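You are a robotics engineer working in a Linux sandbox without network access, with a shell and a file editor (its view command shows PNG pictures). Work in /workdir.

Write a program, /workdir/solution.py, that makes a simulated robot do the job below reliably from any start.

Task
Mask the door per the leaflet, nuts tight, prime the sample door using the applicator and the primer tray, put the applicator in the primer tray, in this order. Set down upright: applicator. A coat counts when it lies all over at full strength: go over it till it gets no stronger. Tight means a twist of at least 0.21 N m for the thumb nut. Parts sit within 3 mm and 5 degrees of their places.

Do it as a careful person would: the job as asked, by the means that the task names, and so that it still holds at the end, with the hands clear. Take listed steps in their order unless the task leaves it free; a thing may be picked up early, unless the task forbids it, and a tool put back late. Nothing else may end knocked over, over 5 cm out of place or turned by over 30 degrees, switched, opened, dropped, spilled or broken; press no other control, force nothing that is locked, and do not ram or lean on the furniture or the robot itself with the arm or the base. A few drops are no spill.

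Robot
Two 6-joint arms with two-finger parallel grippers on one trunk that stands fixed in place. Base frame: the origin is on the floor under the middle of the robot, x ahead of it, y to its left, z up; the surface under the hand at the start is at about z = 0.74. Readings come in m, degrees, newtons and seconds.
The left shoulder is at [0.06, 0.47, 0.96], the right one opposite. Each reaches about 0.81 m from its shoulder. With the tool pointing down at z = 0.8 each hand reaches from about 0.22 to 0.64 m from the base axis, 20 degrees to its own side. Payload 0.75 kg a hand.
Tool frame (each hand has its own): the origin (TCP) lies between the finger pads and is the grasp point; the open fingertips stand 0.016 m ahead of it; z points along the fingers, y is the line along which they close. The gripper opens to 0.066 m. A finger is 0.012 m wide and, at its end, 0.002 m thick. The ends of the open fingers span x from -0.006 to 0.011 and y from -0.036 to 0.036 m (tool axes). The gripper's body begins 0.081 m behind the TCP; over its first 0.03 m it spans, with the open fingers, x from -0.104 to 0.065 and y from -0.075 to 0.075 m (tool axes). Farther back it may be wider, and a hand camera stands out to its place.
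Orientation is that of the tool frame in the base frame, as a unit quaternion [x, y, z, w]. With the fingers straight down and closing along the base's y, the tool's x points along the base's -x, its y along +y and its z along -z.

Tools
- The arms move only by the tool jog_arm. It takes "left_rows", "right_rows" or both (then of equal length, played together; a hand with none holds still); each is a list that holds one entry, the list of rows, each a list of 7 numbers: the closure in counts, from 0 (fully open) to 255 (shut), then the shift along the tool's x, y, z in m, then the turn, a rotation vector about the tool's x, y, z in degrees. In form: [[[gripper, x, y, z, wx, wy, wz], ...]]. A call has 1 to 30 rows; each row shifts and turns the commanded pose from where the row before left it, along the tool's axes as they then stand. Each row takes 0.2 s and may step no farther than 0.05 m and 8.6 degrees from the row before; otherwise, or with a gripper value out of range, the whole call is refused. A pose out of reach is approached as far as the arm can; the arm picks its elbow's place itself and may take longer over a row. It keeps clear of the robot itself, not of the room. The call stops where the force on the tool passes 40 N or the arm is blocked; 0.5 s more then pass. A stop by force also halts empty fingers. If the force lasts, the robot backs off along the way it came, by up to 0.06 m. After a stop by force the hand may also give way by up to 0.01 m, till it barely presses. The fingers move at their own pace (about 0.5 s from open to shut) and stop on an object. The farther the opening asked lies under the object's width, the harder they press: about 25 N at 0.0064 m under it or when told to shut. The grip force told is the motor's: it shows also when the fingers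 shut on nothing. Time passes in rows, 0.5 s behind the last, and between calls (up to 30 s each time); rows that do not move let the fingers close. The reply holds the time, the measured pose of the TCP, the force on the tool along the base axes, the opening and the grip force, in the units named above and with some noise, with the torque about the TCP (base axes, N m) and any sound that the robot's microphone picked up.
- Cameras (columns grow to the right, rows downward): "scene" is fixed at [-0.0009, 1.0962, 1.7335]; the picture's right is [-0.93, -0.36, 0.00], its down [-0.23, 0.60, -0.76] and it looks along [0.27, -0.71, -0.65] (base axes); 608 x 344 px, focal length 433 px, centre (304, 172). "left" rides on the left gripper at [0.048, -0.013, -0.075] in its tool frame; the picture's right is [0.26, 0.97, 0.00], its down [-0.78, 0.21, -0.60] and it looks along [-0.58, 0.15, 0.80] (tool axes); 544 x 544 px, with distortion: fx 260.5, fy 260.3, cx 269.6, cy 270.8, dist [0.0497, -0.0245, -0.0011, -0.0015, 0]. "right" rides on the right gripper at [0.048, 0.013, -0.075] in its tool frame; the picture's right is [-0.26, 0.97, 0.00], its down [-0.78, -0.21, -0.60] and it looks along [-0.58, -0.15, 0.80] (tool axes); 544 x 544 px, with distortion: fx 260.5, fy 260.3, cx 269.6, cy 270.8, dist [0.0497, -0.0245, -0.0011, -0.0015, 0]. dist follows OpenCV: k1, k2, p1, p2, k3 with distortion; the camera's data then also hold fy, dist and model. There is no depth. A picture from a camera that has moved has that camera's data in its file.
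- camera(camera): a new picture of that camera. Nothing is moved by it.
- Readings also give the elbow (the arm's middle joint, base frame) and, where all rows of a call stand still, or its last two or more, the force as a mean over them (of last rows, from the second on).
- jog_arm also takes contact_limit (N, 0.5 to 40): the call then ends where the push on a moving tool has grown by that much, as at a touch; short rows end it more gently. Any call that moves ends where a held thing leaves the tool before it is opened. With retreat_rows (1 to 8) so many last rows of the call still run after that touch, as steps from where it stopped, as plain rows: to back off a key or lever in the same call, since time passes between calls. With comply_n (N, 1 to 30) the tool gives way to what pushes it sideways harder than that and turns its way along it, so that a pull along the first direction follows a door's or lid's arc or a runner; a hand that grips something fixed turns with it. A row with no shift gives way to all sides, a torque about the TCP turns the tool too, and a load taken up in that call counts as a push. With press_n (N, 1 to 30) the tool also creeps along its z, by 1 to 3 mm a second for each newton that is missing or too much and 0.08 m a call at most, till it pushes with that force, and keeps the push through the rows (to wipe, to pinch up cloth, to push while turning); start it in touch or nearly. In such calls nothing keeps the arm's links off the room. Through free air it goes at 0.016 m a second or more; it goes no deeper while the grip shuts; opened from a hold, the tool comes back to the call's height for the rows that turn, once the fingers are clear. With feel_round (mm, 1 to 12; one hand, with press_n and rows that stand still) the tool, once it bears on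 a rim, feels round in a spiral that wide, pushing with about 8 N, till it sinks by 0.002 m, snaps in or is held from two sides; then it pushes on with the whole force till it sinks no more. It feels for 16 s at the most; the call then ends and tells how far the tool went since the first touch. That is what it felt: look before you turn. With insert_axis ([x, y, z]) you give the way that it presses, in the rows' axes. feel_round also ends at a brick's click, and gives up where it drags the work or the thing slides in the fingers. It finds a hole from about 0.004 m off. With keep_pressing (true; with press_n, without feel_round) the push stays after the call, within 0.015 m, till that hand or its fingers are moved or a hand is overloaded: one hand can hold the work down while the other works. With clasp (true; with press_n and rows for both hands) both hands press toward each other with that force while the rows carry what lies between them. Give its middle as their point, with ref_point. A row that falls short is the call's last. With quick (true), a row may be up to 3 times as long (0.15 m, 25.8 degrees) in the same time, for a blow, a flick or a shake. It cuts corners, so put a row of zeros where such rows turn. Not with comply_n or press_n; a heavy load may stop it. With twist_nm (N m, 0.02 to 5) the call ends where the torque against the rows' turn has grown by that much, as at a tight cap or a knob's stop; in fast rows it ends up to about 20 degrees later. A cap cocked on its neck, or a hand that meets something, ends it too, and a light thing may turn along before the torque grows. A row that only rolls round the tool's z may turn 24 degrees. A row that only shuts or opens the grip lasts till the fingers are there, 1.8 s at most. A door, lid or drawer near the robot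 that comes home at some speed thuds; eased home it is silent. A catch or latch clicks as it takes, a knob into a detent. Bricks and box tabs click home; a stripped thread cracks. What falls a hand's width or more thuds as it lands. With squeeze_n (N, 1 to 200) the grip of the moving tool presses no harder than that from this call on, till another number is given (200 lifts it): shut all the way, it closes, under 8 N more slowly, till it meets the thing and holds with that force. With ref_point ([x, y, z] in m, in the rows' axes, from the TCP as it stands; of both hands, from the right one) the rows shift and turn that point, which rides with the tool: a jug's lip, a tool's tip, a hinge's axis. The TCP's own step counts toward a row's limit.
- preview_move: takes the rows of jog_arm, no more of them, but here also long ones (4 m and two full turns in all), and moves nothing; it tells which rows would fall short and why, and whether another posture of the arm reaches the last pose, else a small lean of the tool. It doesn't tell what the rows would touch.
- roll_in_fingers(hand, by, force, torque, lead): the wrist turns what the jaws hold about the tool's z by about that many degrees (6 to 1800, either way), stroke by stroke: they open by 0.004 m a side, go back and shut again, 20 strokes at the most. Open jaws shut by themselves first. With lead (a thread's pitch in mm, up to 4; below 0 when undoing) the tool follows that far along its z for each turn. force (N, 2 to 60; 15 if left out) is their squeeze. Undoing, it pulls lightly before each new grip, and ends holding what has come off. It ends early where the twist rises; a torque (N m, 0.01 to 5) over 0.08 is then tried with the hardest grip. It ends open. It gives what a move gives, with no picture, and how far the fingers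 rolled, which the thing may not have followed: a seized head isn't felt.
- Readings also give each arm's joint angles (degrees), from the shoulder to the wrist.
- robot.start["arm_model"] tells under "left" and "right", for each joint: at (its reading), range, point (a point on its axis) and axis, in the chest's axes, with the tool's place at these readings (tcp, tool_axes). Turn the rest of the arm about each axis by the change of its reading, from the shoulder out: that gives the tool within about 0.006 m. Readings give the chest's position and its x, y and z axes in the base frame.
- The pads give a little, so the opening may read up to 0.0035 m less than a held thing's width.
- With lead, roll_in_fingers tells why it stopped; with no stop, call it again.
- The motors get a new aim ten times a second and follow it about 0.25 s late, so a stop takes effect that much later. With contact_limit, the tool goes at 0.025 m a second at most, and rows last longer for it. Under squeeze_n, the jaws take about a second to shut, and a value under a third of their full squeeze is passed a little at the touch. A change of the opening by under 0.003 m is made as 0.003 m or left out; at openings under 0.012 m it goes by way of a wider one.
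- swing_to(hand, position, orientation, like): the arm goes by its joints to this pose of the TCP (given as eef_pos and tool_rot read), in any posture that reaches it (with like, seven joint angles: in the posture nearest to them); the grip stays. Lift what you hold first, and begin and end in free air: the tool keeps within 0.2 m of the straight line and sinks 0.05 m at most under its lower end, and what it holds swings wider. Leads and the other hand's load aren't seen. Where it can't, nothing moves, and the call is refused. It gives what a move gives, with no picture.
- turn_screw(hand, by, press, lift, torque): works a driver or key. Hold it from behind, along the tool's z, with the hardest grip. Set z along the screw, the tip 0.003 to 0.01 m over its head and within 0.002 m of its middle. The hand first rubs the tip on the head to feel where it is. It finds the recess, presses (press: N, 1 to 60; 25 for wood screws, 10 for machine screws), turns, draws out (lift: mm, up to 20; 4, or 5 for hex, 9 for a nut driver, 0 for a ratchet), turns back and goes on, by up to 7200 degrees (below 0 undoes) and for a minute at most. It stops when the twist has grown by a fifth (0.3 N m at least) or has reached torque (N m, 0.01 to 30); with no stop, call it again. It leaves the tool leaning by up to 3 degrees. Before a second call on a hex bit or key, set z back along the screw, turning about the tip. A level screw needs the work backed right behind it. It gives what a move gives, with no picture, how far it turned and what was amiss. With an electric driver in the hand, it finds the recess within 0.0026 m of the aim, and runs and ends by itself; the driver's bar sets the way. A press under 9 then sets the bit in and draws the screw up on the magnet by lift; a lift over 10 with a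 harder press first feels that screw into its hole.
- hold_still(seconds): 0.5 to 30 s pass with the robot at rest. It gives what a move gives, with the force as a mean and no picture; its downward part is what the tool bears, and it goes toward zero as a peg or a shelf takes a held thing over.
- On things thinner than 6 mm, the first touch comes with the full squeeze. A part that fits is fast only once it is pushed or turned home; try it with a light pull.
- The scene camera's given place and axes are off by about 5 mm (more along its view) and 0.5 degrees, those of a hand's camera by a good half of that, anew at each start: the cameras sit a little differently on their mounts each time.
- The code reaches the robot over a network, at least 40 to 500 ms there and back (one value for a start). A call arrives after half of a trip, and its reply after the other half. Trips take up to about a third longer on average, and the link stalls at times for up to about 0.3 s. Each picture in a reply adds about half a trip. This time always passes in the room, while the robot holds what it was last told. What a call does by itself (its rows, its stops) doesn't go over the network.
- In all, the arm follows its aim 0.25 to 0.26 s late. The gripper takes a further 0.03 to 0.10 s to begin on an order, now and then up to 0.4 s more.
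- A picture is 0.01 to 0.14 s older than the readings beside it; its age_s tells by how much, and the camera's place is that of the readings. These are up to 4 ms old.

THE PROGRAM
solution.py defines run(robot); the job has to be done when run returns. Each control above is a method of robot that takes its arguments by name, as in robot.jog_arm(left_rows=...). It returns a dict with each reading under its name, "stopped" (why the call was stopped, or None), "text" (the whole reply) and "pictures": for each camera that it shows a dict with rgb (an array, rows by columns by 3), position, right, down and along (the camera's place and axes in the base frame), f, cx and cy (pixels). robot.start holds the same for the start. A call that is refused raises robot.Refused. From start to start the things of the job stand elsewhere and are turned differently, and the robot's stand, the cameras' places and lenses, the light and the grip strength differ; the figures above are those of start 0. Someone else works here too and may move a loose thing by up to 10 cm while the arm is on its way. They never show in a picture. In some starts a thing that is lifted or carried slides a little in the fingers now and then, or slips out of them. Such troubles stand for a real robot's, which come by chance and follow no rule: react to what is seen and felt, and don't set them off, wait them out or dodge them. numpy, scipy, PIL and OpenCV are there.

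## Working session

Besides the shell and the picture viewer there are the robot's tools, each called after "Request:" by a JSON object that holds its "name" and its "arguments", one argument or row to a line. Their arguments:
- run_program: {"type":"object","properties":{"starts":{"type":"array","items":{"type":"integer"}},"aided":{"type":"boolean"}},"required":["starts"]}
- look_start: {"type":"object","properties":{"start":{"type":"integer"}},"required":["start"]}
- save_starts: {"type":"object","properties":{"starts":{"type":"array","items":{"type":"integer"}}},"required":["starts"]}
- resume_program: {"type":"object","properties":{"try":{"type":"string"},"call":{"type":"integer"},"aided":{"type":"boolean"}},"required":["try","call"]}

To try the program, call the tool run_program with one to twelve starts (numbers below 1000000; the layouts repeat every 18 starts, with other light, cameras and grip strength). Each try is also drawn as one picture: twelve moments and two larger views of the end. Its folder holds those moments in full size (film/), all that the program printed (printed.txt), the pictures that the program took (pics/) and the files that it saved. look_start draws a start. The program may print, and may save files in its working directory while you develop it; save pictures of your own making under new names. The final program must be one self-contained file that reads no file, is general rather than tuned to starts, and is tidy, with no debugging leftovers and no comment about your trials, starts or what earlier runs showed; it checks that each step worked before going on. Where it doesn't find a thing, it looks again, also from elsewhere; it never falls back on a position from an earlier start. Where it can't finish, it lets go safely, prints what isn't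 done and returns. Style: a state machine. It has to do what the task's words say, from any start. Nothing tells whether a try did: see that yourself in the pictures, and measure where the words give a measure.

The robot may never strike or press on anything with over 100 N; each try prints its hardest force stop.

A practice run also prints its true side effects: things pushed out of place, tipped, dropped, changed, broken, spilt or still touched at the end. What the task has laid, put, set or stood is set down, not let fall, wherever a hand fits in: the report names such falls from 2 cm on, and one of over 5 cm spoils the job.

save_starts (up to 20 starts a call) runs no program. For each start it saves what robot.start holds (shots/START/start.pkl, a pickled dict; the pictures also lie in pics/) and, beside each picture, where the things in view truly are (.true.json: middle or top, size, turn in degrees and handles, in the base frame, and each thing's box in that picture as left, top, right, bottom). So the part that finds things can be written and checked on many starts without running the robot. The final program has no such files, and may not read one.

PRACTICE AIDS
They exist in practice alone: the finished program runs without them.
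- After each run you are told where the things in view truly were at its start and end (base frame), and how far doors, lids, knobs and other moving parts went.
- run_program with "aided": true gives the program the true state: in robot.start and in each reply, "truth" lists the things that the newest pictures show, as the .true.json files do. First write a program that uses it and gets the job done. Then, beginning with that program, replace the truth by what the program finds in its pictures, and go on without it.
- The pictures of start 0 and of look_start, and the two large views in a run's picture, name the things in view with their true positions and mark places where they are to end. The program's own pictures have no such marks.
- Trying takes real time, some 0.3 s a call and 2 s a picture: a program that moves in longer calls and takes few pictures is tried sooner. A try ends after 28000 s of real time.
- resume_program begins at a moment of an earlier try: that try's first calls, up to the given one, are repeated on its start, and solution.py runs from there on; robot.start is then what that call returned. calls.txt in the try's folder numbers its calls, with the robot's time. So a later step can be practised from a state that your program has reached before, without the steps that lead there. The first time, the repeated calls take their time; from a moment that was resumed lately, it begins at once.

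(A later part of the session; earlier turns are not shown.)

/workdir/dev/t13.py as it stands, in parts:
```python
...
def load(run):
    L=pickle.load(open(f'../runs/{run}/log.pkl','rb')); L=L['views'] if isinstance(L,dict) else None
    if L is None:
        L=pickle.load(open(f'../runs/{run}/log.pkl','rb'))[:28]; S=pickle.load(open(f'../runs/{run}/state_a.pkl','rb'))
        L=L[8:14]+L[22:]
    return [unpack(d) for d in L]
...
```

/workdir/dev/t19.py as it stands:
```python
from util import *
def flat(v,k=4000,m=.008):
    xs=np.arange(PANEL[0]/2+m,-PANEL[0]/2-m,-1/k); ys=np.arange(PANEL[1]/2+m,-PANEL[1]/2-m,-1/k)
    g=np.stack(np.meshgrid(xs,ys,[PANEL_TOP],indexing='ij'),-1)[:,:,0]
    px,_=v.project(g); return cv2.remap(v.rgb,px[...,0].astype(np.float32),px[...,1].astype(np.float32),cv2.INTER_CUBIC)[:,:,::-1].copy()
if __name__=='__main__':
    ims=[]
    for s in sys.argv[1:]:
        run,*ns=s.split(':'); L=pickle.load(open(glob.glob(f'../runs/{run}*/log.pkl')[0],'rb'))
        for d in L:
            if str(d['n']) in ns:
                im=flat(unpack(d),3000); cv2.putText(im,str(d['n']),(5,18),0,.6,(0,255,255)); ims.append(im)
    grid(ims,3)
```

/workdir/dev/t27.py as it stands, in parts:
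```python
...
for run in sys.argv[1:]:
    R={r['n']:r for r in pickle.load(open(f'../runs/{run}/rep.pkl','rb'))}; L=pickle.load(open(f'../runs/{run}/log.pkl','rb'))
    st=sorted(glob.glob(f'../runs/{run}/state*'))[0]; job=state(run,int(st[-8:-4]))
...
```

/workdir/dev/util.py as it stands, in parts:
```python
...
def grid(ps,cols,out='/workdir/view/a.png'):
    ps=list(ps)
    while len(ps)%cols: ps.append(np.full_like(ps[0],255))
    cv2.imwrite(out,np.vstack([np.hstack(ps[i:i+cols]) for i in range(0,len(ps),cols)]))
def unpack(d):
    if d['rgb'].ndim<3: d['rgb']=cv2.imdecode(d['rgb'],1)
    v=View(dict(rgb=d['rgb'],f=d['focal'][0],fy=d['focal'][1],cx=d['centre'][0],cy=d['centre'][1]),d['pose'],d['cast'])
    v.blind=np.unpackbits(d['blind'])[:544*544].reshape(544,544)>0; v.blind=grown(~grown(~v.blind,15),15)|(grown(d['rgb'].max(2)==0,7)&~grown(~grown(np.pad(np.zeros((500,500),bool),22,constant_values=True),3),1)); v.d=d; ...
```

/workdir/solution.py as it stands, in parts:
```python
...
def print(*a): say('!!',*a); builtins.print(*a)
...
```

View /workdir/view/a.png

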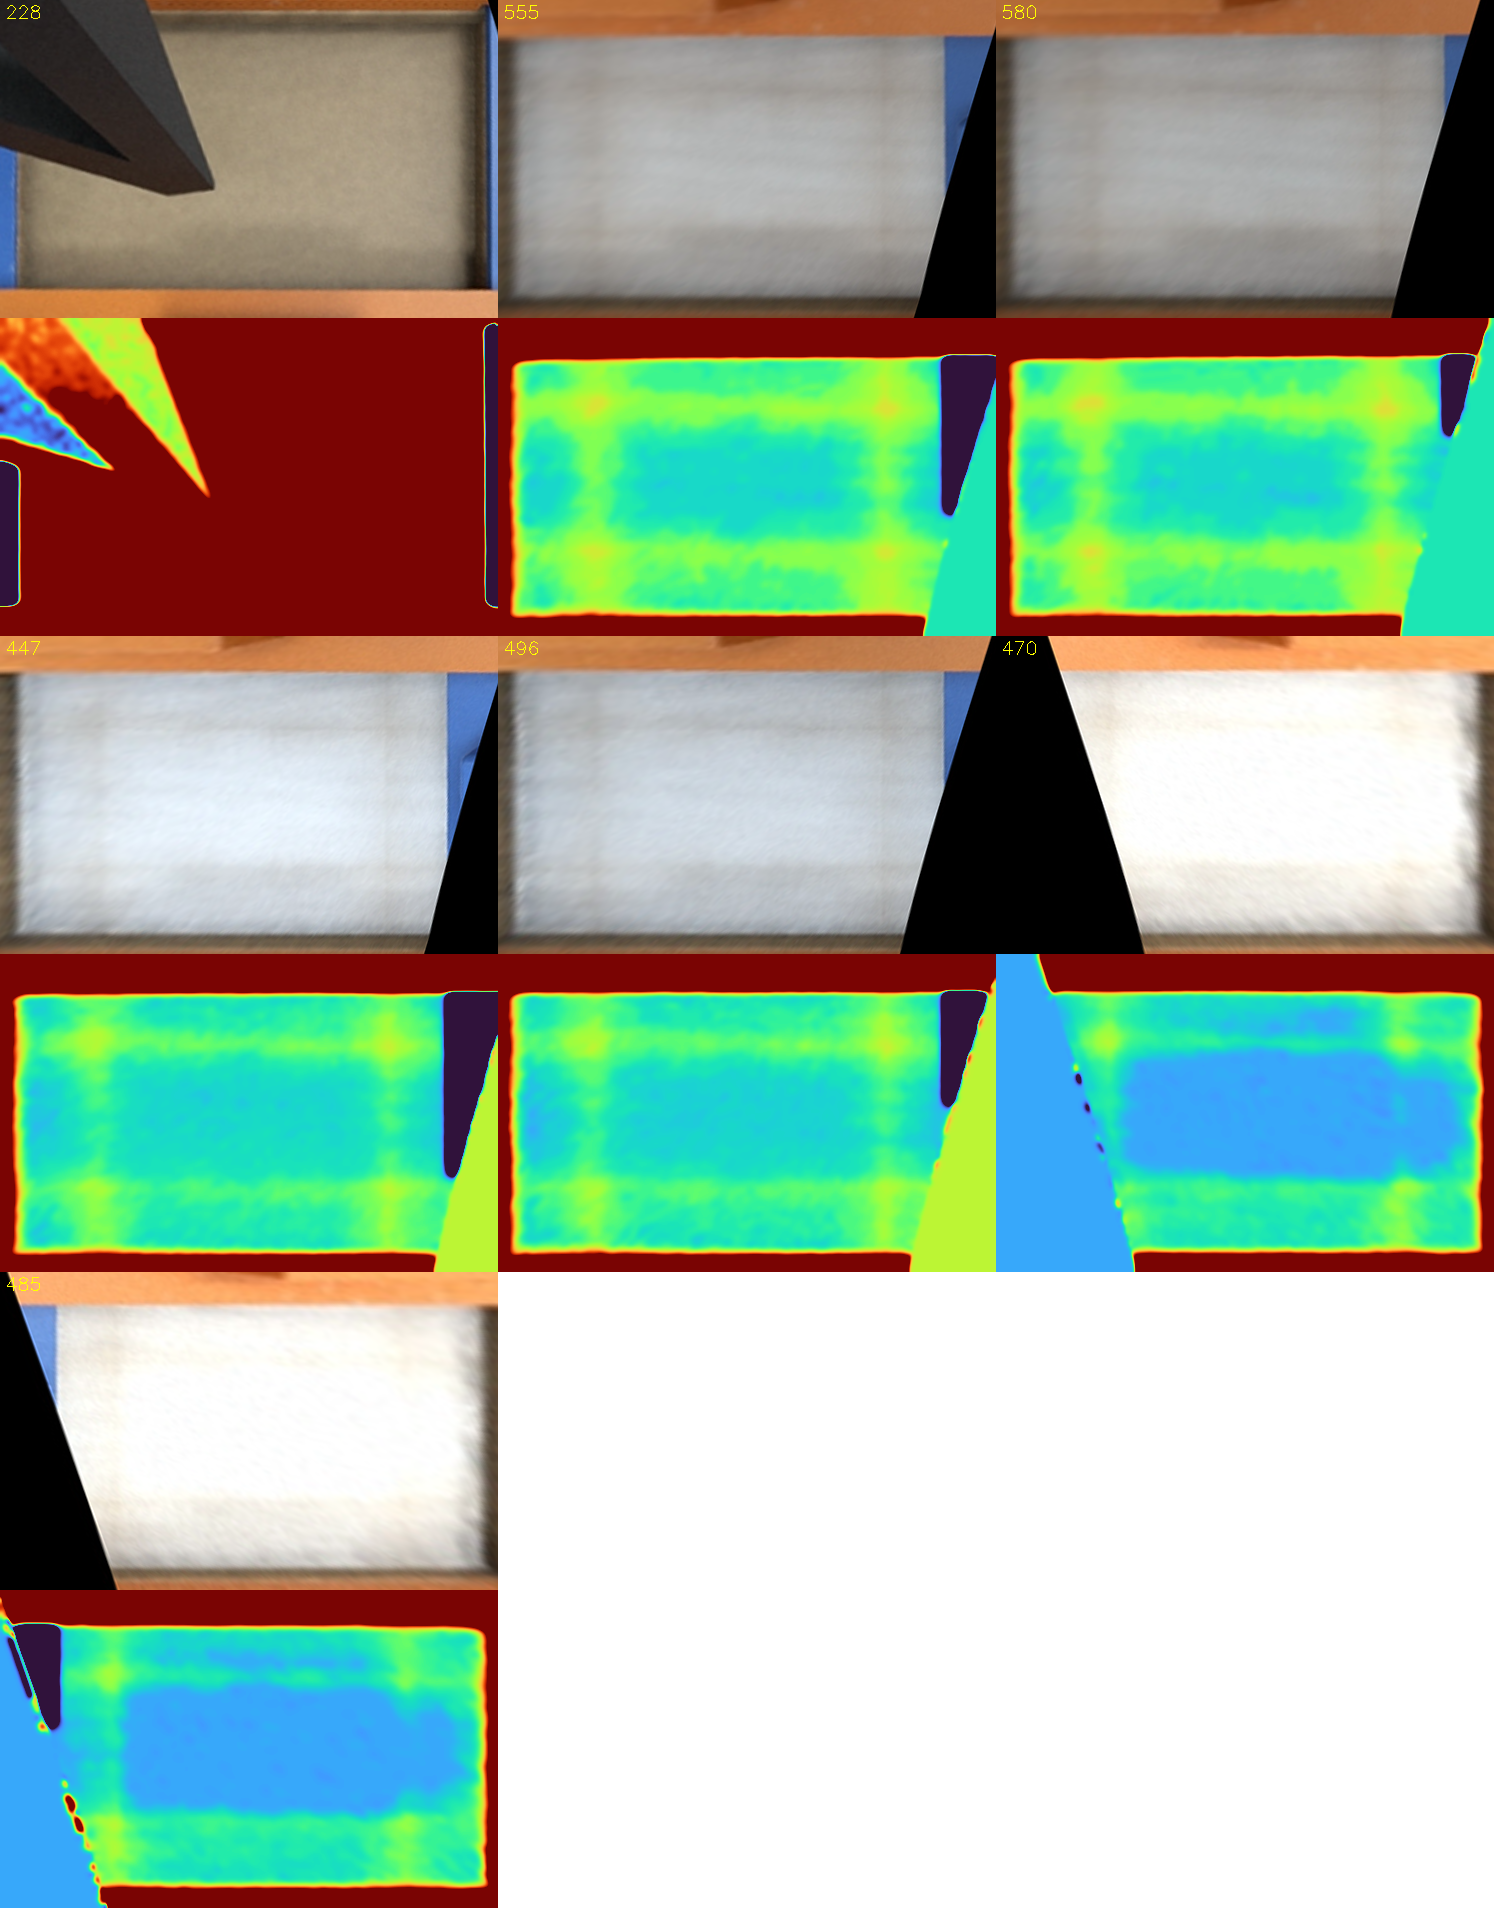

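```bash
cd /workdir/dev; for r in 015 016 017 018 019 020 021 022; do echo "== $r"; ls ../runs/${r}_start15 | tr '\n' ' '; grep -n "^def run" -A14 ../runs/${r}_start15/solution.py | tail -15 | cut -c1-220; done
```

```text
== 015
calls.txt film film.png log.pkl out.txt pics printed.txt solution.py state_r.pkl state_t.pkl 1098:def run(robot):
1099-    c=restore(robot,'014_start15/state_e.pkl'); L,R=c.arms; stud=np.array([-POST_X,0,.036]); sb=apply(inverse(c.base),stud)
1100-    def tell(tag):
1101-        r=c.robot.camera(camera='left'); print(tag,nut(r,sb))
1102-    try:
1103-        t=[t for t in c.things if t.kind is THUMB_NUT][0]; t.pose=frame(at=stud+.008*UP); a=L
1104-        axes=pointing(heading_to(a,stud)); tool=frame(axes,t.pose[:3,3]+.0228*UP-axes@(0,0,.008))
1105-        c.travel(a,backed_off(tool)); c.check(t,a.look()); a.closure=closure_for(.045); a.glide(tool); a.settle(tool,.001); a.look(); tell('at'); save(c,'r')
1106-        for k in range(9):
1107-            r=c.robot.roll_in_fingers(hand='left',by=360,force=15,torque=.25,lead=1.25); a.note(r)
1108-            print(k,r['text'][:900] if k in(0,) or r['stopped'] else r['text'][:300]); print('   tool',change_of(tool,a.tool)*MM); tell('roll'); a.look()
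1109-            if 'twist' in r['text'] and k>1 and 'no stop' not in r['text'] and r['stopped']: break
1110-        save(c,'t')
1111-    finally: flush()
== 016
calls.txt film film.png log.pkl out.txt pics printed.txt solution.py state_t.pkl state_u.pkl 1098:def run(robot):
1099-    c=restore(robot,'015_start15/state_r.pkl'); L,R=c.arms; stud=np.array([-POST_X,0,.036]); sb=apply(inverse(c.base),stud)
1100-    def tell(tag):
1101-        r=c.robot.camera(camera='left'); print(tag,nut(r,sb))
1102-    try:
1103-        t=[t for t in c.things if t.kind is THUMB_NUT][0]; a=L; z=.008; h=heading_to(a,stud)
1104-        def pose(ang,z):
1105-            axes=pointing(h+ang*DEG); return frame(axes,stud+(z+.0228)*UP-axes@(0,0,.008))
1106-        stops=0
1107-        for k in range(14):
1108-            a.closure=closure_for(.042); a.trace(line(a.tool,pose(0,z),.02)+line(pose(0,z),pose(105,z),.02)); a.settle(pose(105,z),.0012,swivel=.005,tries=3)
1109-            v=a.look(); f=Fit(NUT,frame(at=stud+z*UP),[v],[.0005,.0005,.002,.005,.005,1e-4],(8,4,3)); print(k,'seen z %.2f'%((f.pose[2,3]-.036)*1000),f.count,'miss',change_of(pose(105,z),a.tool)*MM); tell('   truth'
1110-            z=f.pose[2,3]-.036-.0007
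1111-            a.grip(0,1); y0=yaw_of(a.tool); w=a.width; g=a.reply['left_grip_force']
1112-            stop=a.trace([pose(x,z) for x in np.linspace(105,-105,27)[1:]],rest=False,free=False,twist_nm=.25)
== 017
calls.txt film film.png log.pkl out.txt pics printed.txt solution.py state_u.pkl 1098:def run(robot):
1099-    c=restore(robot,'016_start15/state_t.pkl'); L,R=c.arms; stud=np.array([-POST_X,0,.036]); sb=apply(inverse(c.base),stud)
1100-    def tell():
1101-        return nut(c.robot.camera(camera='left'),sb)
1102-    try:
1103-        a=L; z=.0003; h=heading_to(a,stud)
1104-        def pose(ang,z):
1105-            axes=pointing(h+ang*DEG); return frame(axes,stud+(z+.0228)*UP-axes@(0,0,.008))
1106-        for sq in (10,18,200):
1107-            a.glide(pose(30,z),.02); a.settle(pose(30,z),.0012,swivel=.005,tries=3)
1108-            a.grip(0,1,squeeze_n=sq); a.grip(0,3); print('squeeze',sq,a.reply['left_grip_force'],a.width,a.reply['left_ft_torque'],tell()); y0=yaw_of(a.tool); q=a.aim.copy()
1109-            for x in (3,6,9,12,16,24,40):
1110-                q2=q.copy(); q2[5]+=x*DEG; a.send([q2]*3); r=a.reply
1111-                print('   cmd',x,'turned %.1f'%((yaw_of(a.tool)-y0)/DEG),r['stopped'],'tq',r['left_ft_torque'],tell() if x in(9,16,40) else '',[l for l in r['text'].split('\n') if 'sound' in l or 'twist' in l])
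1112-            a.grip(.042,2); print('  open',a.reply['left_ft_torque'],tell())
== 018
calls.txt film film.png log.pkl out.txt pics printed.txt solution.py state_p.pkl state_q.pkl 1095:def run(robot):
1096-    c=restore(robot,'017_start15/state_u.pkl'); L,R=c.arms
1097-    try:
1098-        t=[t for t in c.things if t.kind is PAD_TOOL][0]; tray=[t for t in c.things if t.kind is PRIMER_TRAY][0]
1099-        print('tray',tray.pose[:3,3],yaw_of(tray.pose)/DEG)
1100-        sp=c.space(t); opts=[]
1101-        for g in t.kind.grasps:
1102-            c0=g.cost+strain_at(R,t.pose@g.tool)
1103-            if c0==np.inf: continue
1104-            dip=min(((strain_at(R,p@g.tool),k,p) for k,p in enumerate(tray.pose@frame(rot_z(k*np.pi/2),(0,0,PRIMER_TOP)) for k in range(4))),key=lambda x:x[0])
1105-            for k in range(4):
1106-                ext=np.abs(rot_z(k*np.pi/2)[:2,:2])@PAD; h=(PANEL-ext)/2
1107-                cs=max(strain_at(R,frame(rot_z(k*np.pi/2),(sx*h[0],sy*h[1],PANEL_TOP))@g.tool) for sx in(-1,1) for sy in(-1,1))
1108-                opts.append((c0+dip[0]+cs,g,dip[2],k,h))
1109-        cost,g,dip,k,h=cheapest(opts,lambda g,dip,k,h:tightness(t.pose@g.tool,g.opening,sp))
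== 019
out.txt pics printed.txt solution.py 1105:def run(robot):
1106-    c=restore(robot,'018_start15/state_q.pkl'); L,R=c.arms; a=R
1107-    try:
1108-        t=a.load; tray=[t for t in c.things if t.kind is PRIMER_TRAY][0]; k=3
1109-        a.hold=pickle.load(open('/workdir/runs/018_start15/state_p.pkl','rb'))['arms'][1]['hold']
1110-        def at(p,dz): return shifted(p@a.hold,dz*UP)
1111-        def P(x,y): return frame(rot_z(k*np.pi/2),(x,y,PANEL_TOP))
1112-        def F(): return a.reply.get('right_mean force',a.reply['right_contact_force'])
1113-        c.park(L)
1114-        def see(tag):
1115-            a.glide(at(P(0,-.10),.12),.02,free=False); v=a.look(); v=v.past(t.solids(a.tool@inverse(a.hold))); print(tag); print(cells(v))
1116-        def wipe(pts,dz=-.002):
1117-            a.glide(at(P(*pts[0]),.03),.02); a.glide(at(P(*pts[0]),dz),.005,free=False,rest=False)
1118-            a.trace([p for s,e in zip(pts,pts[1:]) for p in line(at(P(*s),dz),at(P(*e),dz),.008)],free=False); print('  end',change_of(P(*pts[-1]),a.tool@inverse(a.hold))*MM,F())
1119-            a.glide(at(P(*pts[-1]),.05),free=False,rest=False)
== 020
calls.txt film film.png log.pkl out.txt pics printed.txt solution.py state_d.pkl state_r.pkl 1105:def run(robot):
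1106-    c=restore(robot,'018_start15/state_p.pkl'); L,R=c.arms; a=R
1107-    try:
1108-        t=a.load; tray=[t for t in c.things if t.kind is PRIMER_TRAY][0]; k=3
1109-        dip=min(((strain_at(R,p@a.hold),k,p) for k,p in enumerate(tray.pose@frame(rot_z(k*np.pi/2),(0,0,PRIMER_TOP)) for k in range(4))),key=lambda x:x[0])[2]
1110-        def at(p,dz): return shifted(p@a.hold,dz*UP)
1111-        def P(x,y): return frame(rot_z(k*np.pi/2),(x,y,PANEL_TOP))
1112-        def F(): return a.reply.get('right_mean force',a.reply['right_contact_force'])
1113-        def T():
1114-            u=[u for u in c.robot.camera(camera='right')['truth'] if u['name']=='applicator']
1115-            return (apply(c.base,u[0]['centre'])*1000,u[0]['tilt'],u[0]['foot_top_z']) if u else None
1116-        def B(): return apply(a.tool@inverse(a.hold),(0,0,.029))*1000
1117-        def see(tag):
1118-            a.glide(at(P(0,-.17),.16),.025,free=False); v=a.look(); v=v.past(t.solids(a.tool@inverse(a.hold))); print(tag); print(cells(v))
1119-        def wipe(pts,dz=-.007):
== 021
calls.txt film film.png log.pkl out.txt pics printed.txt solution.py state_r.pkl 1105:def run(robot):
1106-    c=restore(robot,'020_start15/state_d.pkl'); L,R=c.arms; a=R
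1107-    try:
1108-        t=a.load; k=3
1109-        def at(p,dz): return shifted(p@a.hold,dz*UP)
1110-        def P(x,y): return frame(rot_z(k*np.pi/2),(x,y,PANEL_TOP))
1111-        def F(): return a.reply.get('right_mean force',a.reply['right_contact_force'])
1112-        def T():
1113-            u=[u for u in c.robot.camera(camera='right')['truth'] if u['name']=='applicator']
1114-            return ((np.array(u[0]['centre'])-(.395,.08,.74))*1000,u[0]['tilt'],u[0]['foot_top_z']) if u else None
1115-        def B(): return apply(a.tool@inverse(a.hold),(0,0,.029))*1000
1116-        def see(tag):
1117-            a.glide(at(P(0,-.26),.13),.025,free=False); v=a.look(); v=v.past(t.solids(a.tool@inverse(a.hold))); print(tag); print(cells(v)); print(); print(cells(L.look()))
1118-        def wipe(pts,dz=-.006):
1119-            a.glide(at(P(*pts[0]),.05),.025); a.glide(at(P(*pts[0]),dz),.006,free=False,rest=False)
== 022
calls.txt film film.png log.pkl out.txt pics printed.txt solution.py state_0060.pkl state_0083.pkl state_0104.pkl state_0127.pkl state_0148.pkl state_0173.pkl state_0193.pkl state_0256.pkl state_0258.pkl state_0275.pkl state_0296.pkl state_0297.pkl state_0298.pkl state_0299.pkl state_0300.pkl 1608-import pickle,time,builtins,traceback
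1609-np.set_printoptions(precision=2,suppress=True,linewidth=200)
1610-KN={k.name:k for k in KINDS}
1611-MM=np.repeat([1000,1/DEG],3); LOG=[]; CALLS=[0]; T0=time.time(); SIM=[0]
1612-_OUT=open('out.txt','w')
1613-def say(*a): builtins.print('%4d'%CALLS[0],*[round(float(x),3) if isinstance(x,(float,np.floating)) else x for x in a],file=_OUT,flush=True)
1614-def print(*a): say('!!',*a); builtins.print(*a)
1615-class Spy:
1616-    def __init__(s,robot): s.r=robot; s.start=robot.start; s.Refused=robot.Refused
1617-    def __getattr__(s,k):
1618-        f=getattr(s.r,k)
1619-        def g(**kw):
1620-            CALLS[0]+=1; r=f(**kw); SIM[0]=r.get('time_s',0)
--
1703:def run(robot): drive(Job(Spy(robot)))
```

```bash
cd /workdir/dev; tail -22 ../runs/020_start15/solution.py | cut -c1-250; tail -14 ../runs/021_start15/solution.py | cut -c1-250; cat ../runs/020_start15/out.txt ../runs/021_start15/out.txt | cut -c1-120; cat > t29.py <<'E'
from t19 import *
ims=[]
for run in ('020_start15','021_start15'):
    L=pickle.load(open(f'../runs/{run}/log.pkl','rb'))
    for i,d in enumerate(L):
        im=flat(unpack(d),2200); f=cv2.GaussianBlur(im.astype(np.float32),(0,0),2)+1; w=np.log(f[...,2]/f[...,0])-d['cast'][0]+d['cast'][1]
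        c=cv2.applyColorMap(np.clip((w+.05)/.45*255,0,255).astype(np.uint8),cv2.COLORMAP_TURBO)
        cv2.putText(im,run[:3]+' '+str(i)+d['arm'][0],(5,18),0,.6,(0,255,255)); ims+=[np.vstack([im,c])]
grid(ims,5); print(len(ims))
E
python3 t29.py
```

```text
            a.glide(at(P(0,-.17),.16),.025,free=False); v=a.look(); v=v.past(t.solids(a.tool@inverse(a.hold))); print(tag); print(cells(v))
        def wipe(pts,dz=-.007):
            a.glide(at(P(*pts[0]),.03),.025); a.glide(at(P(*pts[0]),dz),.005,free=False,rest=False)
            a.trace([p for s,e in zip(pts,pts[1:]) for p in line(at(P(*s),dz),at(P(*e),dz),.008)],free=False); print('  end',B(),T(),F())
            a.glide(at(P(*pts[-1]),.05),free=False,rest=False)
        c.park(L)
        c.travel(a,at(dip,.04)); print('hover',B(),T(),F())
        for dz in (.01,0,-.006,-.012):
            a.glide(at(dip,dz),.004,free=False); print('  dip',dz,B(),T(),F())
        a.glide(at(dip,.05),free=False); print('up',B(),T(),F()); save(c,'d')
        c.travel(a,at(P(0,-.17),.16)); see('fresh')
        a.glide(at(P(0,0),.03),.025)
        for dz in (.008,0,-.004,-.008,-.012):
            a.glide(at(P(0,0),dz),.004,free=False); print('  press',dz,B(),T(),F())
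        a.glide(at(P(0,0),.04),free=False); see('pressed')
        wipe([(-.021,-.041),(-.021,-.031)]); see('10mm along y at -,-')
        wipe([(-.021,-.041),(-.021,-.031)]); see('10mm along y at -,-')
        wipe([(-.021,-.041),(-.021,-.031),(-.021,-.041)]); see('20mm along y at -,-')
        wipe([(.021,.041),(.011,.041),(.021,.041)]); see('20mm along x at +,+')
        wipe([(.021,.041),(.011,.041),(.021,.041)]); see('20mm along x at +,+')
        save(c,'r')
    finally: flush()
            return ((np.array(u[0]['centre'])-(.395,.08,.74))*1000,u[0]['tilt'],u[0]['foot_top_z']) if u else None
        def B(): return apply(a.tool@inverse(a.hold),(0,0,.029))*1000
        def see(tag):
            a.glide(at(P(0,-.26),.13),.025,free=False); v=a.look(); v=v.past(t.solids(a.tool@inverse(a.hold))); print(tag); print(cells(v)); print(); print(cells(L.look()))
        def wipe(pts,dz=-.006):
            a.glide(at(P(*pts[0]),.05),.025); a.glide(at(P(*pts[0]),dz),.006,free=False,rest=False)
            a.trace([p for s,e in zip(pts,pts[1:]) for p in line(at(P(*s),dz),at(P(*e),dz),.008)],free=False); print('  end',B(),T(),F())
            a.glide(at(P(*pts[-1]),.05),free=False,rest=False)
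        c.travel(L,viewpoint(L,c.space(),np.array([0,0.0,.027]),.3,25*DEG,0))
        c.travel(a,at(P(0,-.26),.13)); see('fresh')
        loop=[(-.021,-.041),(-.021,.041),(.021,.041),(.021,-.041),(-.021,-.041)]
        for i in range(4): wipe(loop); see('loop')
        save(c,'r')
    finally: flush()
hover [ 158.09 -311.56   67.97] (array([ 158., -305.,   69.]), 3, [0.779, 0.84]) [-6.71, -1.72, -0.46]
  dip 0.01 [ 158.29 -310.23   39.14] (array([ 158., -304.,   40.]), 3, [0.75, 0.811]) [2.75, -0.01, -0.3]
  dip 0 [ 161.88 -308.47   38.38] (array([ 161., -302.,   40.]), 2, [0.75, 0.81]) [-4.42, -1.21, 6.22]
  dip -0.006 [ 163.98 -307.05   37.32] (array([ 163., -301.,   39.]), 0, [0.75, 0.808]) [4.33, -0.04, 8.09]
  dip -0.012 [ 166.72 -305.94   36.9 ] (array([ 166., -300.,   39.]), 0, [0.75, 0.808]) [1.03, -0.18, 11.44]
up [ 157.42 -310.04   75.44] (array([ 157., -304.,   77.]), 3, [0.786, 0.847]) [-8.17, -0.14, -1.43]
saved d at call 368
fresh
143  0.259 | 156  0.257 | 155  0.256 | 155  0.248 |    --     
160  0.250 | 180  0.242 |    --      |    --      |    --     
161  0.256 | 177  0.258 |    --      |    --      |    --     
130  0.288 | 144  0.274 |    --      |    --      |    --     
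  press 0.008 [ 1.55  0.55 62.94] (array([ 1.,  6., 66.]), 3, [0.775, 0.836]) [-5.09, -4.64, -0.28]
  press 0 [ 1.84 -0.47 54.08] (array([ 1.,  5., 56.]), 4, [0.766, 0.827]) [-8.8, -9.41, 0.56]
  press -0.004 [ 3.38  0.61 55.22] (array([ 3.,  6., 58.]), 3, [0.767, 0.828]) [-7.35, -6.99, 1.34]
  press -0.008 [ 3.97  1.58 51.85] (array([ 3.,  7., 54.]), 3, [0.764, 0.825]) [1.05, 1.19, 0.77]
  press -0.012 [ 3.42  2.07 51.79] (array([ 3.,  7., 54.]), 3, [0.764, 0.825]) [-5.48, -6.05, 3.9]
pressed
138  0.257 | 150  0.256 | 148  0.257 | 150  0.251 |    --     
153  0.248 | 188  0.133 |    --      |    --      |    --     
154  0.258 | 184  0.144 |    --      |    --      |    --     
124  0.292 | 136  0.278 |    --      |    --      |    --     
  end [-20.45 -31.99  52.21] (array([-21., -27.,  55.]), 3, [0.764, 0.825]) [-1.33, -1.91, 1.5]
10mm along y at -,-
140  0.259 | 154  0.260 | 155  0.258 | 155  0.249 |    --     
159  0.248 | 194  0.133 | 204  0.084 |    --      |    --     
160  0.260 | 193  0.143 |    --      |    --      |    --     
131  0.290 | 143  0.269 |    --      |    --      |    --     
  end [-20.31 -30.57  51.93] (array([-21., -25.,  55.]), 3, [0.764, 0.825]) [-5.43, -6.36, 2.29]
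10mm along y at -,-
139  0.257 | 152  0.260 | 150  0.258 | 150  0.251 |    --     
155  0.247 | 191  0.134 | 204  0.061 |    --      |    --     
156  0.259 | 188  0.144 |    --      |    --      |    --     
128  0.293 | 141  0.273 |    --      |    --      |    --     
  end [-19.43 -38.5   52.4 ] (array([-20., -34.,  55.]), 3, [0.764, 0.825]) [2.47, 1.93, 0.25]
20mm along y at -,-
149  0.257 | 163  0.257 | 163  0.258 | 164  0.249 |    --     
168  0.248 | 205  0.134 | 225  0.042 |    --      |    --     
167  0.257 | 203  0.140 |    --      |    --      |    --     
137  0.282 | 151  0.268 |    --      |    --      |    --     
  end [20.4  41.53 52.52] (array([20., 47., 55.]), 3, [0.764, 0.825]) [-9.49, -9.69, 2.32]
20mm along x at +,+
161  0.083 | 180  0.071 | 171  0.119 | 150  0.249 |    --     
184  0.069 | 210  0.043 | 217  0.013 |    --      |    --     
180  0.095 | 202  0.082 |    --      |    --      |    --     
128  0.287 | 141  0.275 |    --      |    --      |    --     
  end [19.93 41.79 52.22] (array([19., 47., 54.]), 3, [0.764, 0.825]) [8.69, 10.1, 0.32]
20mm along x at +,+
163  0.050 | 181  0.041 | 171  0.090 | 149  0.247 |    --     
185  0.031 | 210  0.007 | 214 -0.007 |    --      |    --     
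180  0.062 | 202  0.044 |    --      |    --      |    --     
123  0.295 | 136  0.273 |    --      |    --      |    --     
saved r at call 420
fresh
   --      |    --      | 161  0.257 | 163  0.253 | 152  0.236
   --      | 182  0.239 | 182  0.260 | 180  0.261 | 168  0.229
   --      | 180  0.259 | 183  0.250 | 183  0.247 | 172  0.213
   --      | 151  0.266 | 153  0.264 | 152  0.259 | 144  0.240

201  0.284 | 212  0.292 | 213  0.282 | 217  0.268 | 208  0.264
219  0.284 | 238  0.231 | 238  0.231 | 239  0.226 | 224  0.258
221  0.292 | 236  0.242 | 240  0.217 | 242  0.205 | 230  0.240
187  0.291 | 201  0.276 | 204  0.265 | 208  0.254 | 194  0.250
  end [-16.62 -40.43  51.58] (array([-17., -40.,  54.]), 2, [0.764, 0.824]) [0.5, -1.27, 2.34]
loop
   --      |    --      | 233 -0.073 | 230 -0.063 | 184  0.036
   --      |    --      | 253 -0.040 | 252 -0.045 | 237 -0.072
   --      | 252 -0.046 | 254 -0.038 | 253 -0.042 | 239 -0.070
   --      | 220 -0.067 | 227 -0.074 | 219 -0.060 | 172  0.035

217  0.115 | 253  0.001 | 253 -0.000 | 254  0.000 | 229  0.097
254 -0.000 | 253  0.000 | 254 -0.000 | 254  0.000 | 254  0.000
253  0.000 | 253  0.000 | 253 -0.000 | 254  0.001 | 253 -0.001
204  0.113 | 253 -0.000 | 254  0.000 | 254 -0.000 | 215  0.091
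  end [-19.61 -39.35  51.52] (array([-20., -39.,  54.]), 2, [0.764, 0.824]) [-1.33, -3.19, 2.27]
loop
   --      |    --      | 228 -0.073 | 229 -0.070 | 216 -0.076
   --      |    --      | 249 -0.058 | 248 -0.062 | 236 -0.079
   --      | 247 -0.066 | 249 -0.058 | 248 -0.061 | 237 -0.080
   --      | 218 -0.071 | 220 -0.072 | 218 -0.070 | 206 -0.080

254  0.001 | 254  0.000 | 254  0.000 | 253 -0.001 | 253  0.002
254  0.001 | 254  0.001 | 253  0.000 | 254  0.000 | 253  0.001
254 -0.000 | 253 -0.001 | 253  0.000 | 254  0.000 | 254  0.000
253  0.001 | 254 -0.000 | 254  0.001 | 254  0.000 | 253  0.003
  end [-19.86 -37.06  51.95] (array([-20., -37.,  54.]), 2, [0.764, 0.824]) [3.84, 4.19, 0.2]
loop
   --      |    --      | 212 -0.072 | 214 -0.071 | 203 -0.073
   --      | 230 -0.070 | 233 -0.070 | 232 -0.067 | 222 -0.079
   --      | 231 -0.069 | 233 -0.069 | 232 -0.066 | 222 -0.081
   --      | 204 -0.072 | 207 -0.075 | 204 -0.071 | 192 -0.071

254  0.000 | 254 -0.000 | 253  0.000 | 253 -0.001 | 254 -0.002
254 -0.000 | 253 -0.000 | 254 -0.000 | 254  0.001 | 254 -0.000
254 -0.000 | 253  0.000 | 253  0.001 | 253  0.000 | 254 -0.000
253 -0.000 | 253 -0.001 | 253 -0.000 | 254  0.000 | 253  0.001
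  end [-20.3  -39.44  51.87] (array([-21., -39.,  54.]), 2, [0.764, 0.824]) [6.81, 5.9, 0.67]
loop
   --      |    --      | 222 -0.074 | 221 -0.068 | 210 -0.069
   --      |    --      | 242 -0.067 | 240 -0.067 | 230 -0.077
   --      | 240 -0.071 | 242 -0.069 | 241 -0.069 | 231 -0.077
   --      | 210 -0.072 | 217 -0.075 | 212 -0.067 | 198 -0.070

251 -0.000 | 253 -0.000 | 253  0.000 | 253 -0.000 | 254 -0.001
254  0.002 | 254  0.000 | 254  0.000 | 254  0.001 | 253 -0.000
253 -0.000 | 253 -0.000 | 254 -0.001 | 254  0.002 | 254  0.000
245  0.003 | 254  0.000 | 253  0.000 | 253 -0.000 | 253 -0.000
saved r at call 409
17
```

View /workdir/view/a.png

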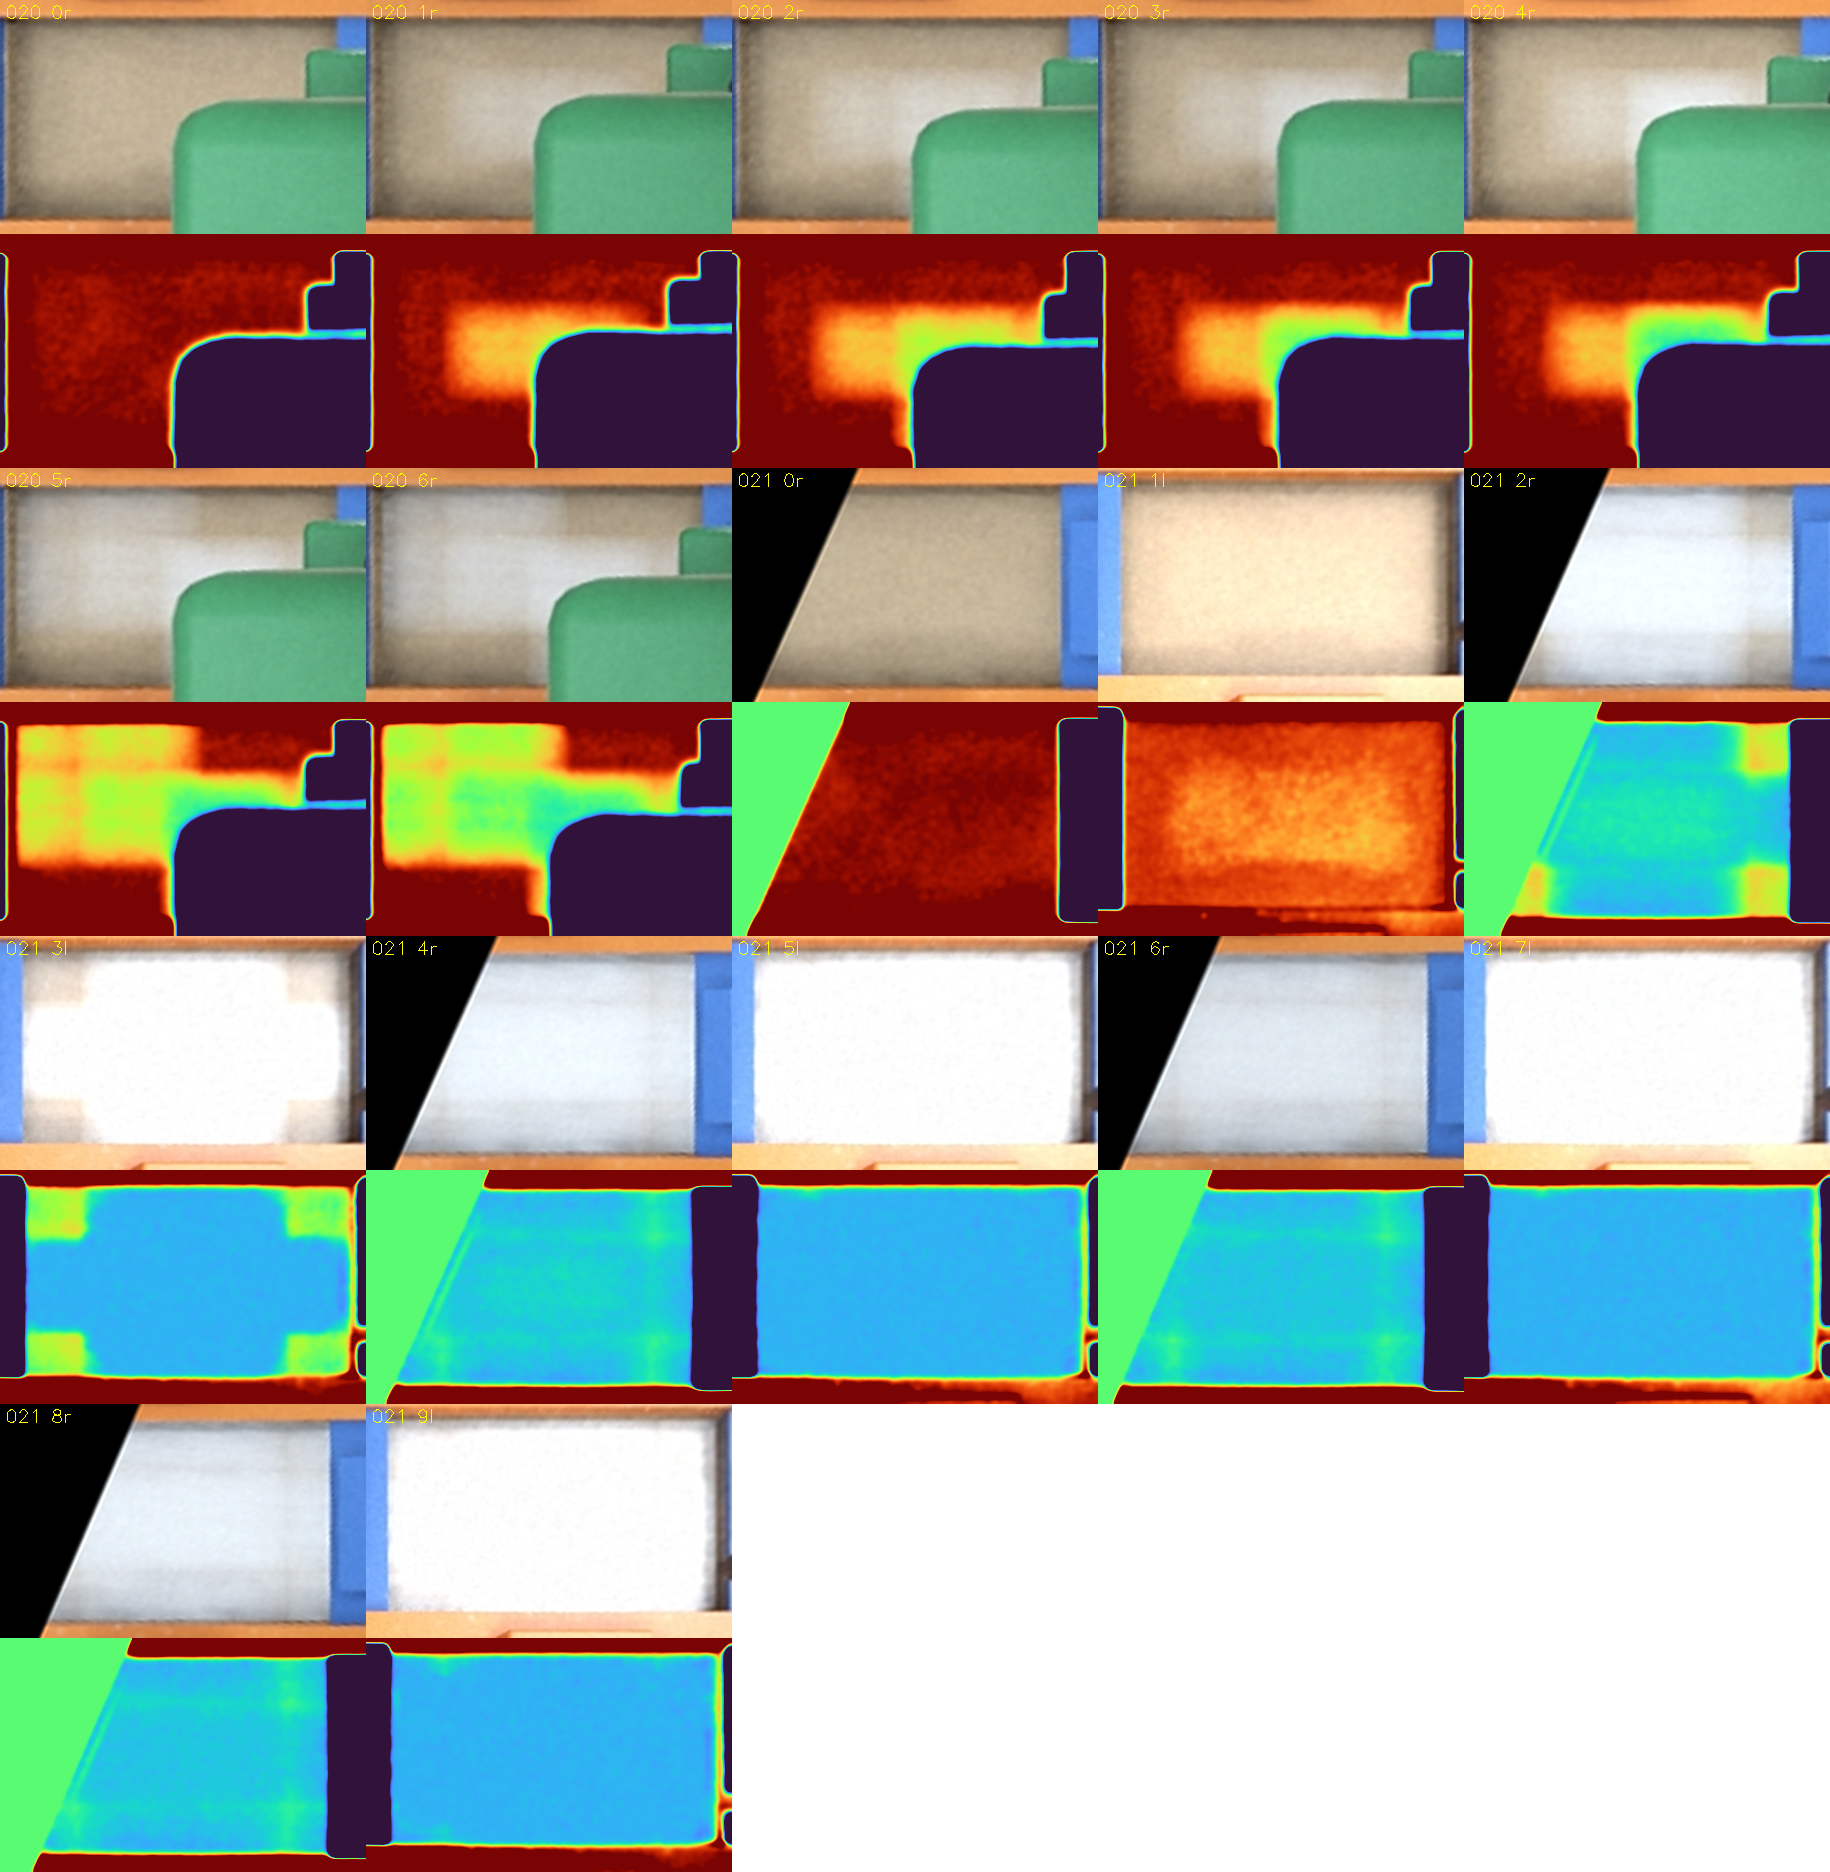

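```bash
cd /workdir; for r in 023_start0 023_start15 024_start0 024_start1 024_start8 024_start15; do echo == $r; grep -E "stroke" runs/$r/out.txt | awk '/strokes/{printf "\n%s\n",$0; next}{z=$4; for(i=1;i<=NF;i++){if($i=="turn")t=$(i+1); if($i=="twist")w=$(i+1)}; printf "%s/%s:%s%s  ",z,t,w,($NF=="True"?"*":"")}'; echo; done
```

```text
== 023_start0

 334   strokes right 42 65 15

 478   strokes right 0 159 -51

== 023_start15

 236   strokes left 7 44 -126

 307   strokes left 0 45 -165

 377   strokes left 0 45 -165

== 024_start0

 286   strokes right 42 65 15
44.6/50:-0.11  44.6/49:-0.13  44.4/49:-0.17  44.3/50:-0.16  43.7/50:-0.25  43.8/49:-0.24  43.6/49:-0.19  43.3/49:-0.13  43.2/50:-0.21  43.1/50:-0.15  42.8/50:-0.16  42.7/49:-0.14  42.6/50:-0.33  42.2/50:-0.17  42.1/49:-0.17  41.9/49:-0.15  41.8/50:-0.22  41.7/49:-0.11  41.4/50:-0.14  41.3/50:-0.15  40.9/50:-0.17  40.9/50:-0.18  40.7/50:-0.16  40.6/50:-0.16  40.5/50:-0.12  40.1/49:-0.14  39.9/50:-0.13  39.8/49:-0.16  39.6/50:-0.12  39.3/50:-0.18  39.2/50:-0.26  39.1/50:-0.16  38.8/50:-0.22  38.8/50:-0.22  38.6/51:-0.16  38.3/50:-0.19  38.2/50:-0.19  38.0/49:-0.11  37.8/49:-0.27  37.6/50:-0.30  37.6/49:-0.21  37.3/49:-0.21  37.3/49:-0.21  37.1/49:0.26  37.0/15:-0.00*  37.0/13:-0.13*  36.8/16:-0.03*  
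 446   strokes right 0 159 -51
44.2/-150:0.07  44.0/-150:0.08  43.2/-150:0.06  42.4/-150:0.03  41.7/-150:0.03  40.9/-150:0.05  40.4/-150:0.00  39.6/-150:-0.03  38.8/-150:0.07  38.2/-151:0.08  36.7/73:0.06  36.6/50:0.10  37.0/50:0.02  36.2/49:0.31  36.2/18:-0.14*  36.2/43:-0.15*  36.2/17:-0.03*  
== 024_start1

 286   strokes left 0 75 -135
43.4/-150:0.04  42.8/-150:0.11  42.1/-150:0.08  41.3/103:-0.09  40.9/-150:0.07  40.1/-150:0.04  39.5/-150:0.03  38.5/-150:0.05  37.9/164:0.09  37.2/50:0.05  37.1/50:0.03  36.8/50:0.10  36.7/50:0.08  36.7/50:0.07  36.4/49:0.08  36.5/49:0.06  36.0/50:0.07  35.7/49:0.24  35.8/15:-0.35*  35.6/3:-0.38*  35.7/17:-0.28*  
 369   strokes left 0 60 -150
43.2/-150:0.11  42.5/-150:0.05  41.9/-150:0.10  41.3/-150:0.10  40.6/-150:0.11  40.5/-150:0.14  39.5/-150:0.12  38.7/-150:0.13  37.7/-150:0.13  37.5/50:0.01  36.9/50:0.07  36.8/50:0.14  36.7/50:0.08  36.7/50:0.02  36.5/49:0.30  36.3/21:-0.28*  36.5/6:-0.24*  36.0/3:-0.24*  
== 024_start8

 205   strokes left 42 -14 -64
44.4/50:-0.20  44.4/50:-0.14  44.3/49:-0.17  44.0/50:-0.25  44.0/49:-0.19  43.7/49:-0.11  43.7/50:-0.20  43.4/50:-0.20  43.2/50:-0.19  42.9/49:-0.25  42.7/50:-0.21  42.6/50:-0.15  42.4/49:-0.09  42.4/50:-0.07  42.0/49:-0.18  41.7/49:-0.05  41.8/50:-0.20  41.6/49:-0.14  41.3/49:-0.03  40.9/49:-0.20  41.0/49:-0.18  40.8/50:-0.14  40.6/50:-0.20  40.5/50:-0.01  40.2/50:-0.15  39.9/50:-0.05  39.9/50:-0.19  39.9/50:-0.21  39.3/50:-0.14  39.5/50:-0.25  39.2/50:-0.26  39.0/49:-0.15  38.8/49:-0.07  38.9/50:-0.22  38.7/50:-0.23  38.3/49:-0.06  38.0/50:-0.22  37.9/49:-0.22  37.7/50:-0.09  37.7/49:-0.13  37.3/50:-0.14  37.2/49:0.18  37.1/24:-0.26*  37.0/3:-0.08*  37.0/3:-0.13*  
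 358   strokes left 0 51 -159
44.1/-150:0.05  43.5/-150:0.05  42.7/-150:0.02  41.9/-150:0.00  40.8/-150:0.09  40.0/-150:0.08  39.6/-151:0.09  39.1/-151:0.08  38.2/-150:0.07  38.0/66:0.07  36.9/154:0.02  37.1/50:0.16  37.0/18:-0.30*  36.8/6:-0.36*  36.6/11:-0.41*  
== 024_start15

 268   strokes left 7 44 -126
44.1/169:0.06  43.6/170:0.05  43.0/170:0.01  42.4/170:0.11  42.1/170:-0.02  41.5/170:0.01  40.7/170:0.03  40.0/169:0.07  39.7/170:-0.01  38.9/169:0.07  38.4/170:0.07  37.6/170:0.05  37.2/50:-0.02  37.0/50:-0.06  36.9/50:-0.03  36.4/48:0.30  36.4/48:0.37  36.6/3:-0.38*  36.2/5:-0.28*  36.5/5:-0.34*  
 348   strokes left 0 45 -165
44.2/-151:0.07  43.4/-150:0.09  42.6/-150:0.11  42.0/-150:0.01  41.4/-150:0.14  40.5/-149:0.10  39.7/-151:0.13  38.9/-150:0.08  38.4/-150:0.06  37.4/144:0.10  37.2/50:0.09  36.6/50:0.06  37.1/48:0.34  36.9/7:-0.32*  36.7/15:-0.30*  37.2/17:-0.31*  
```

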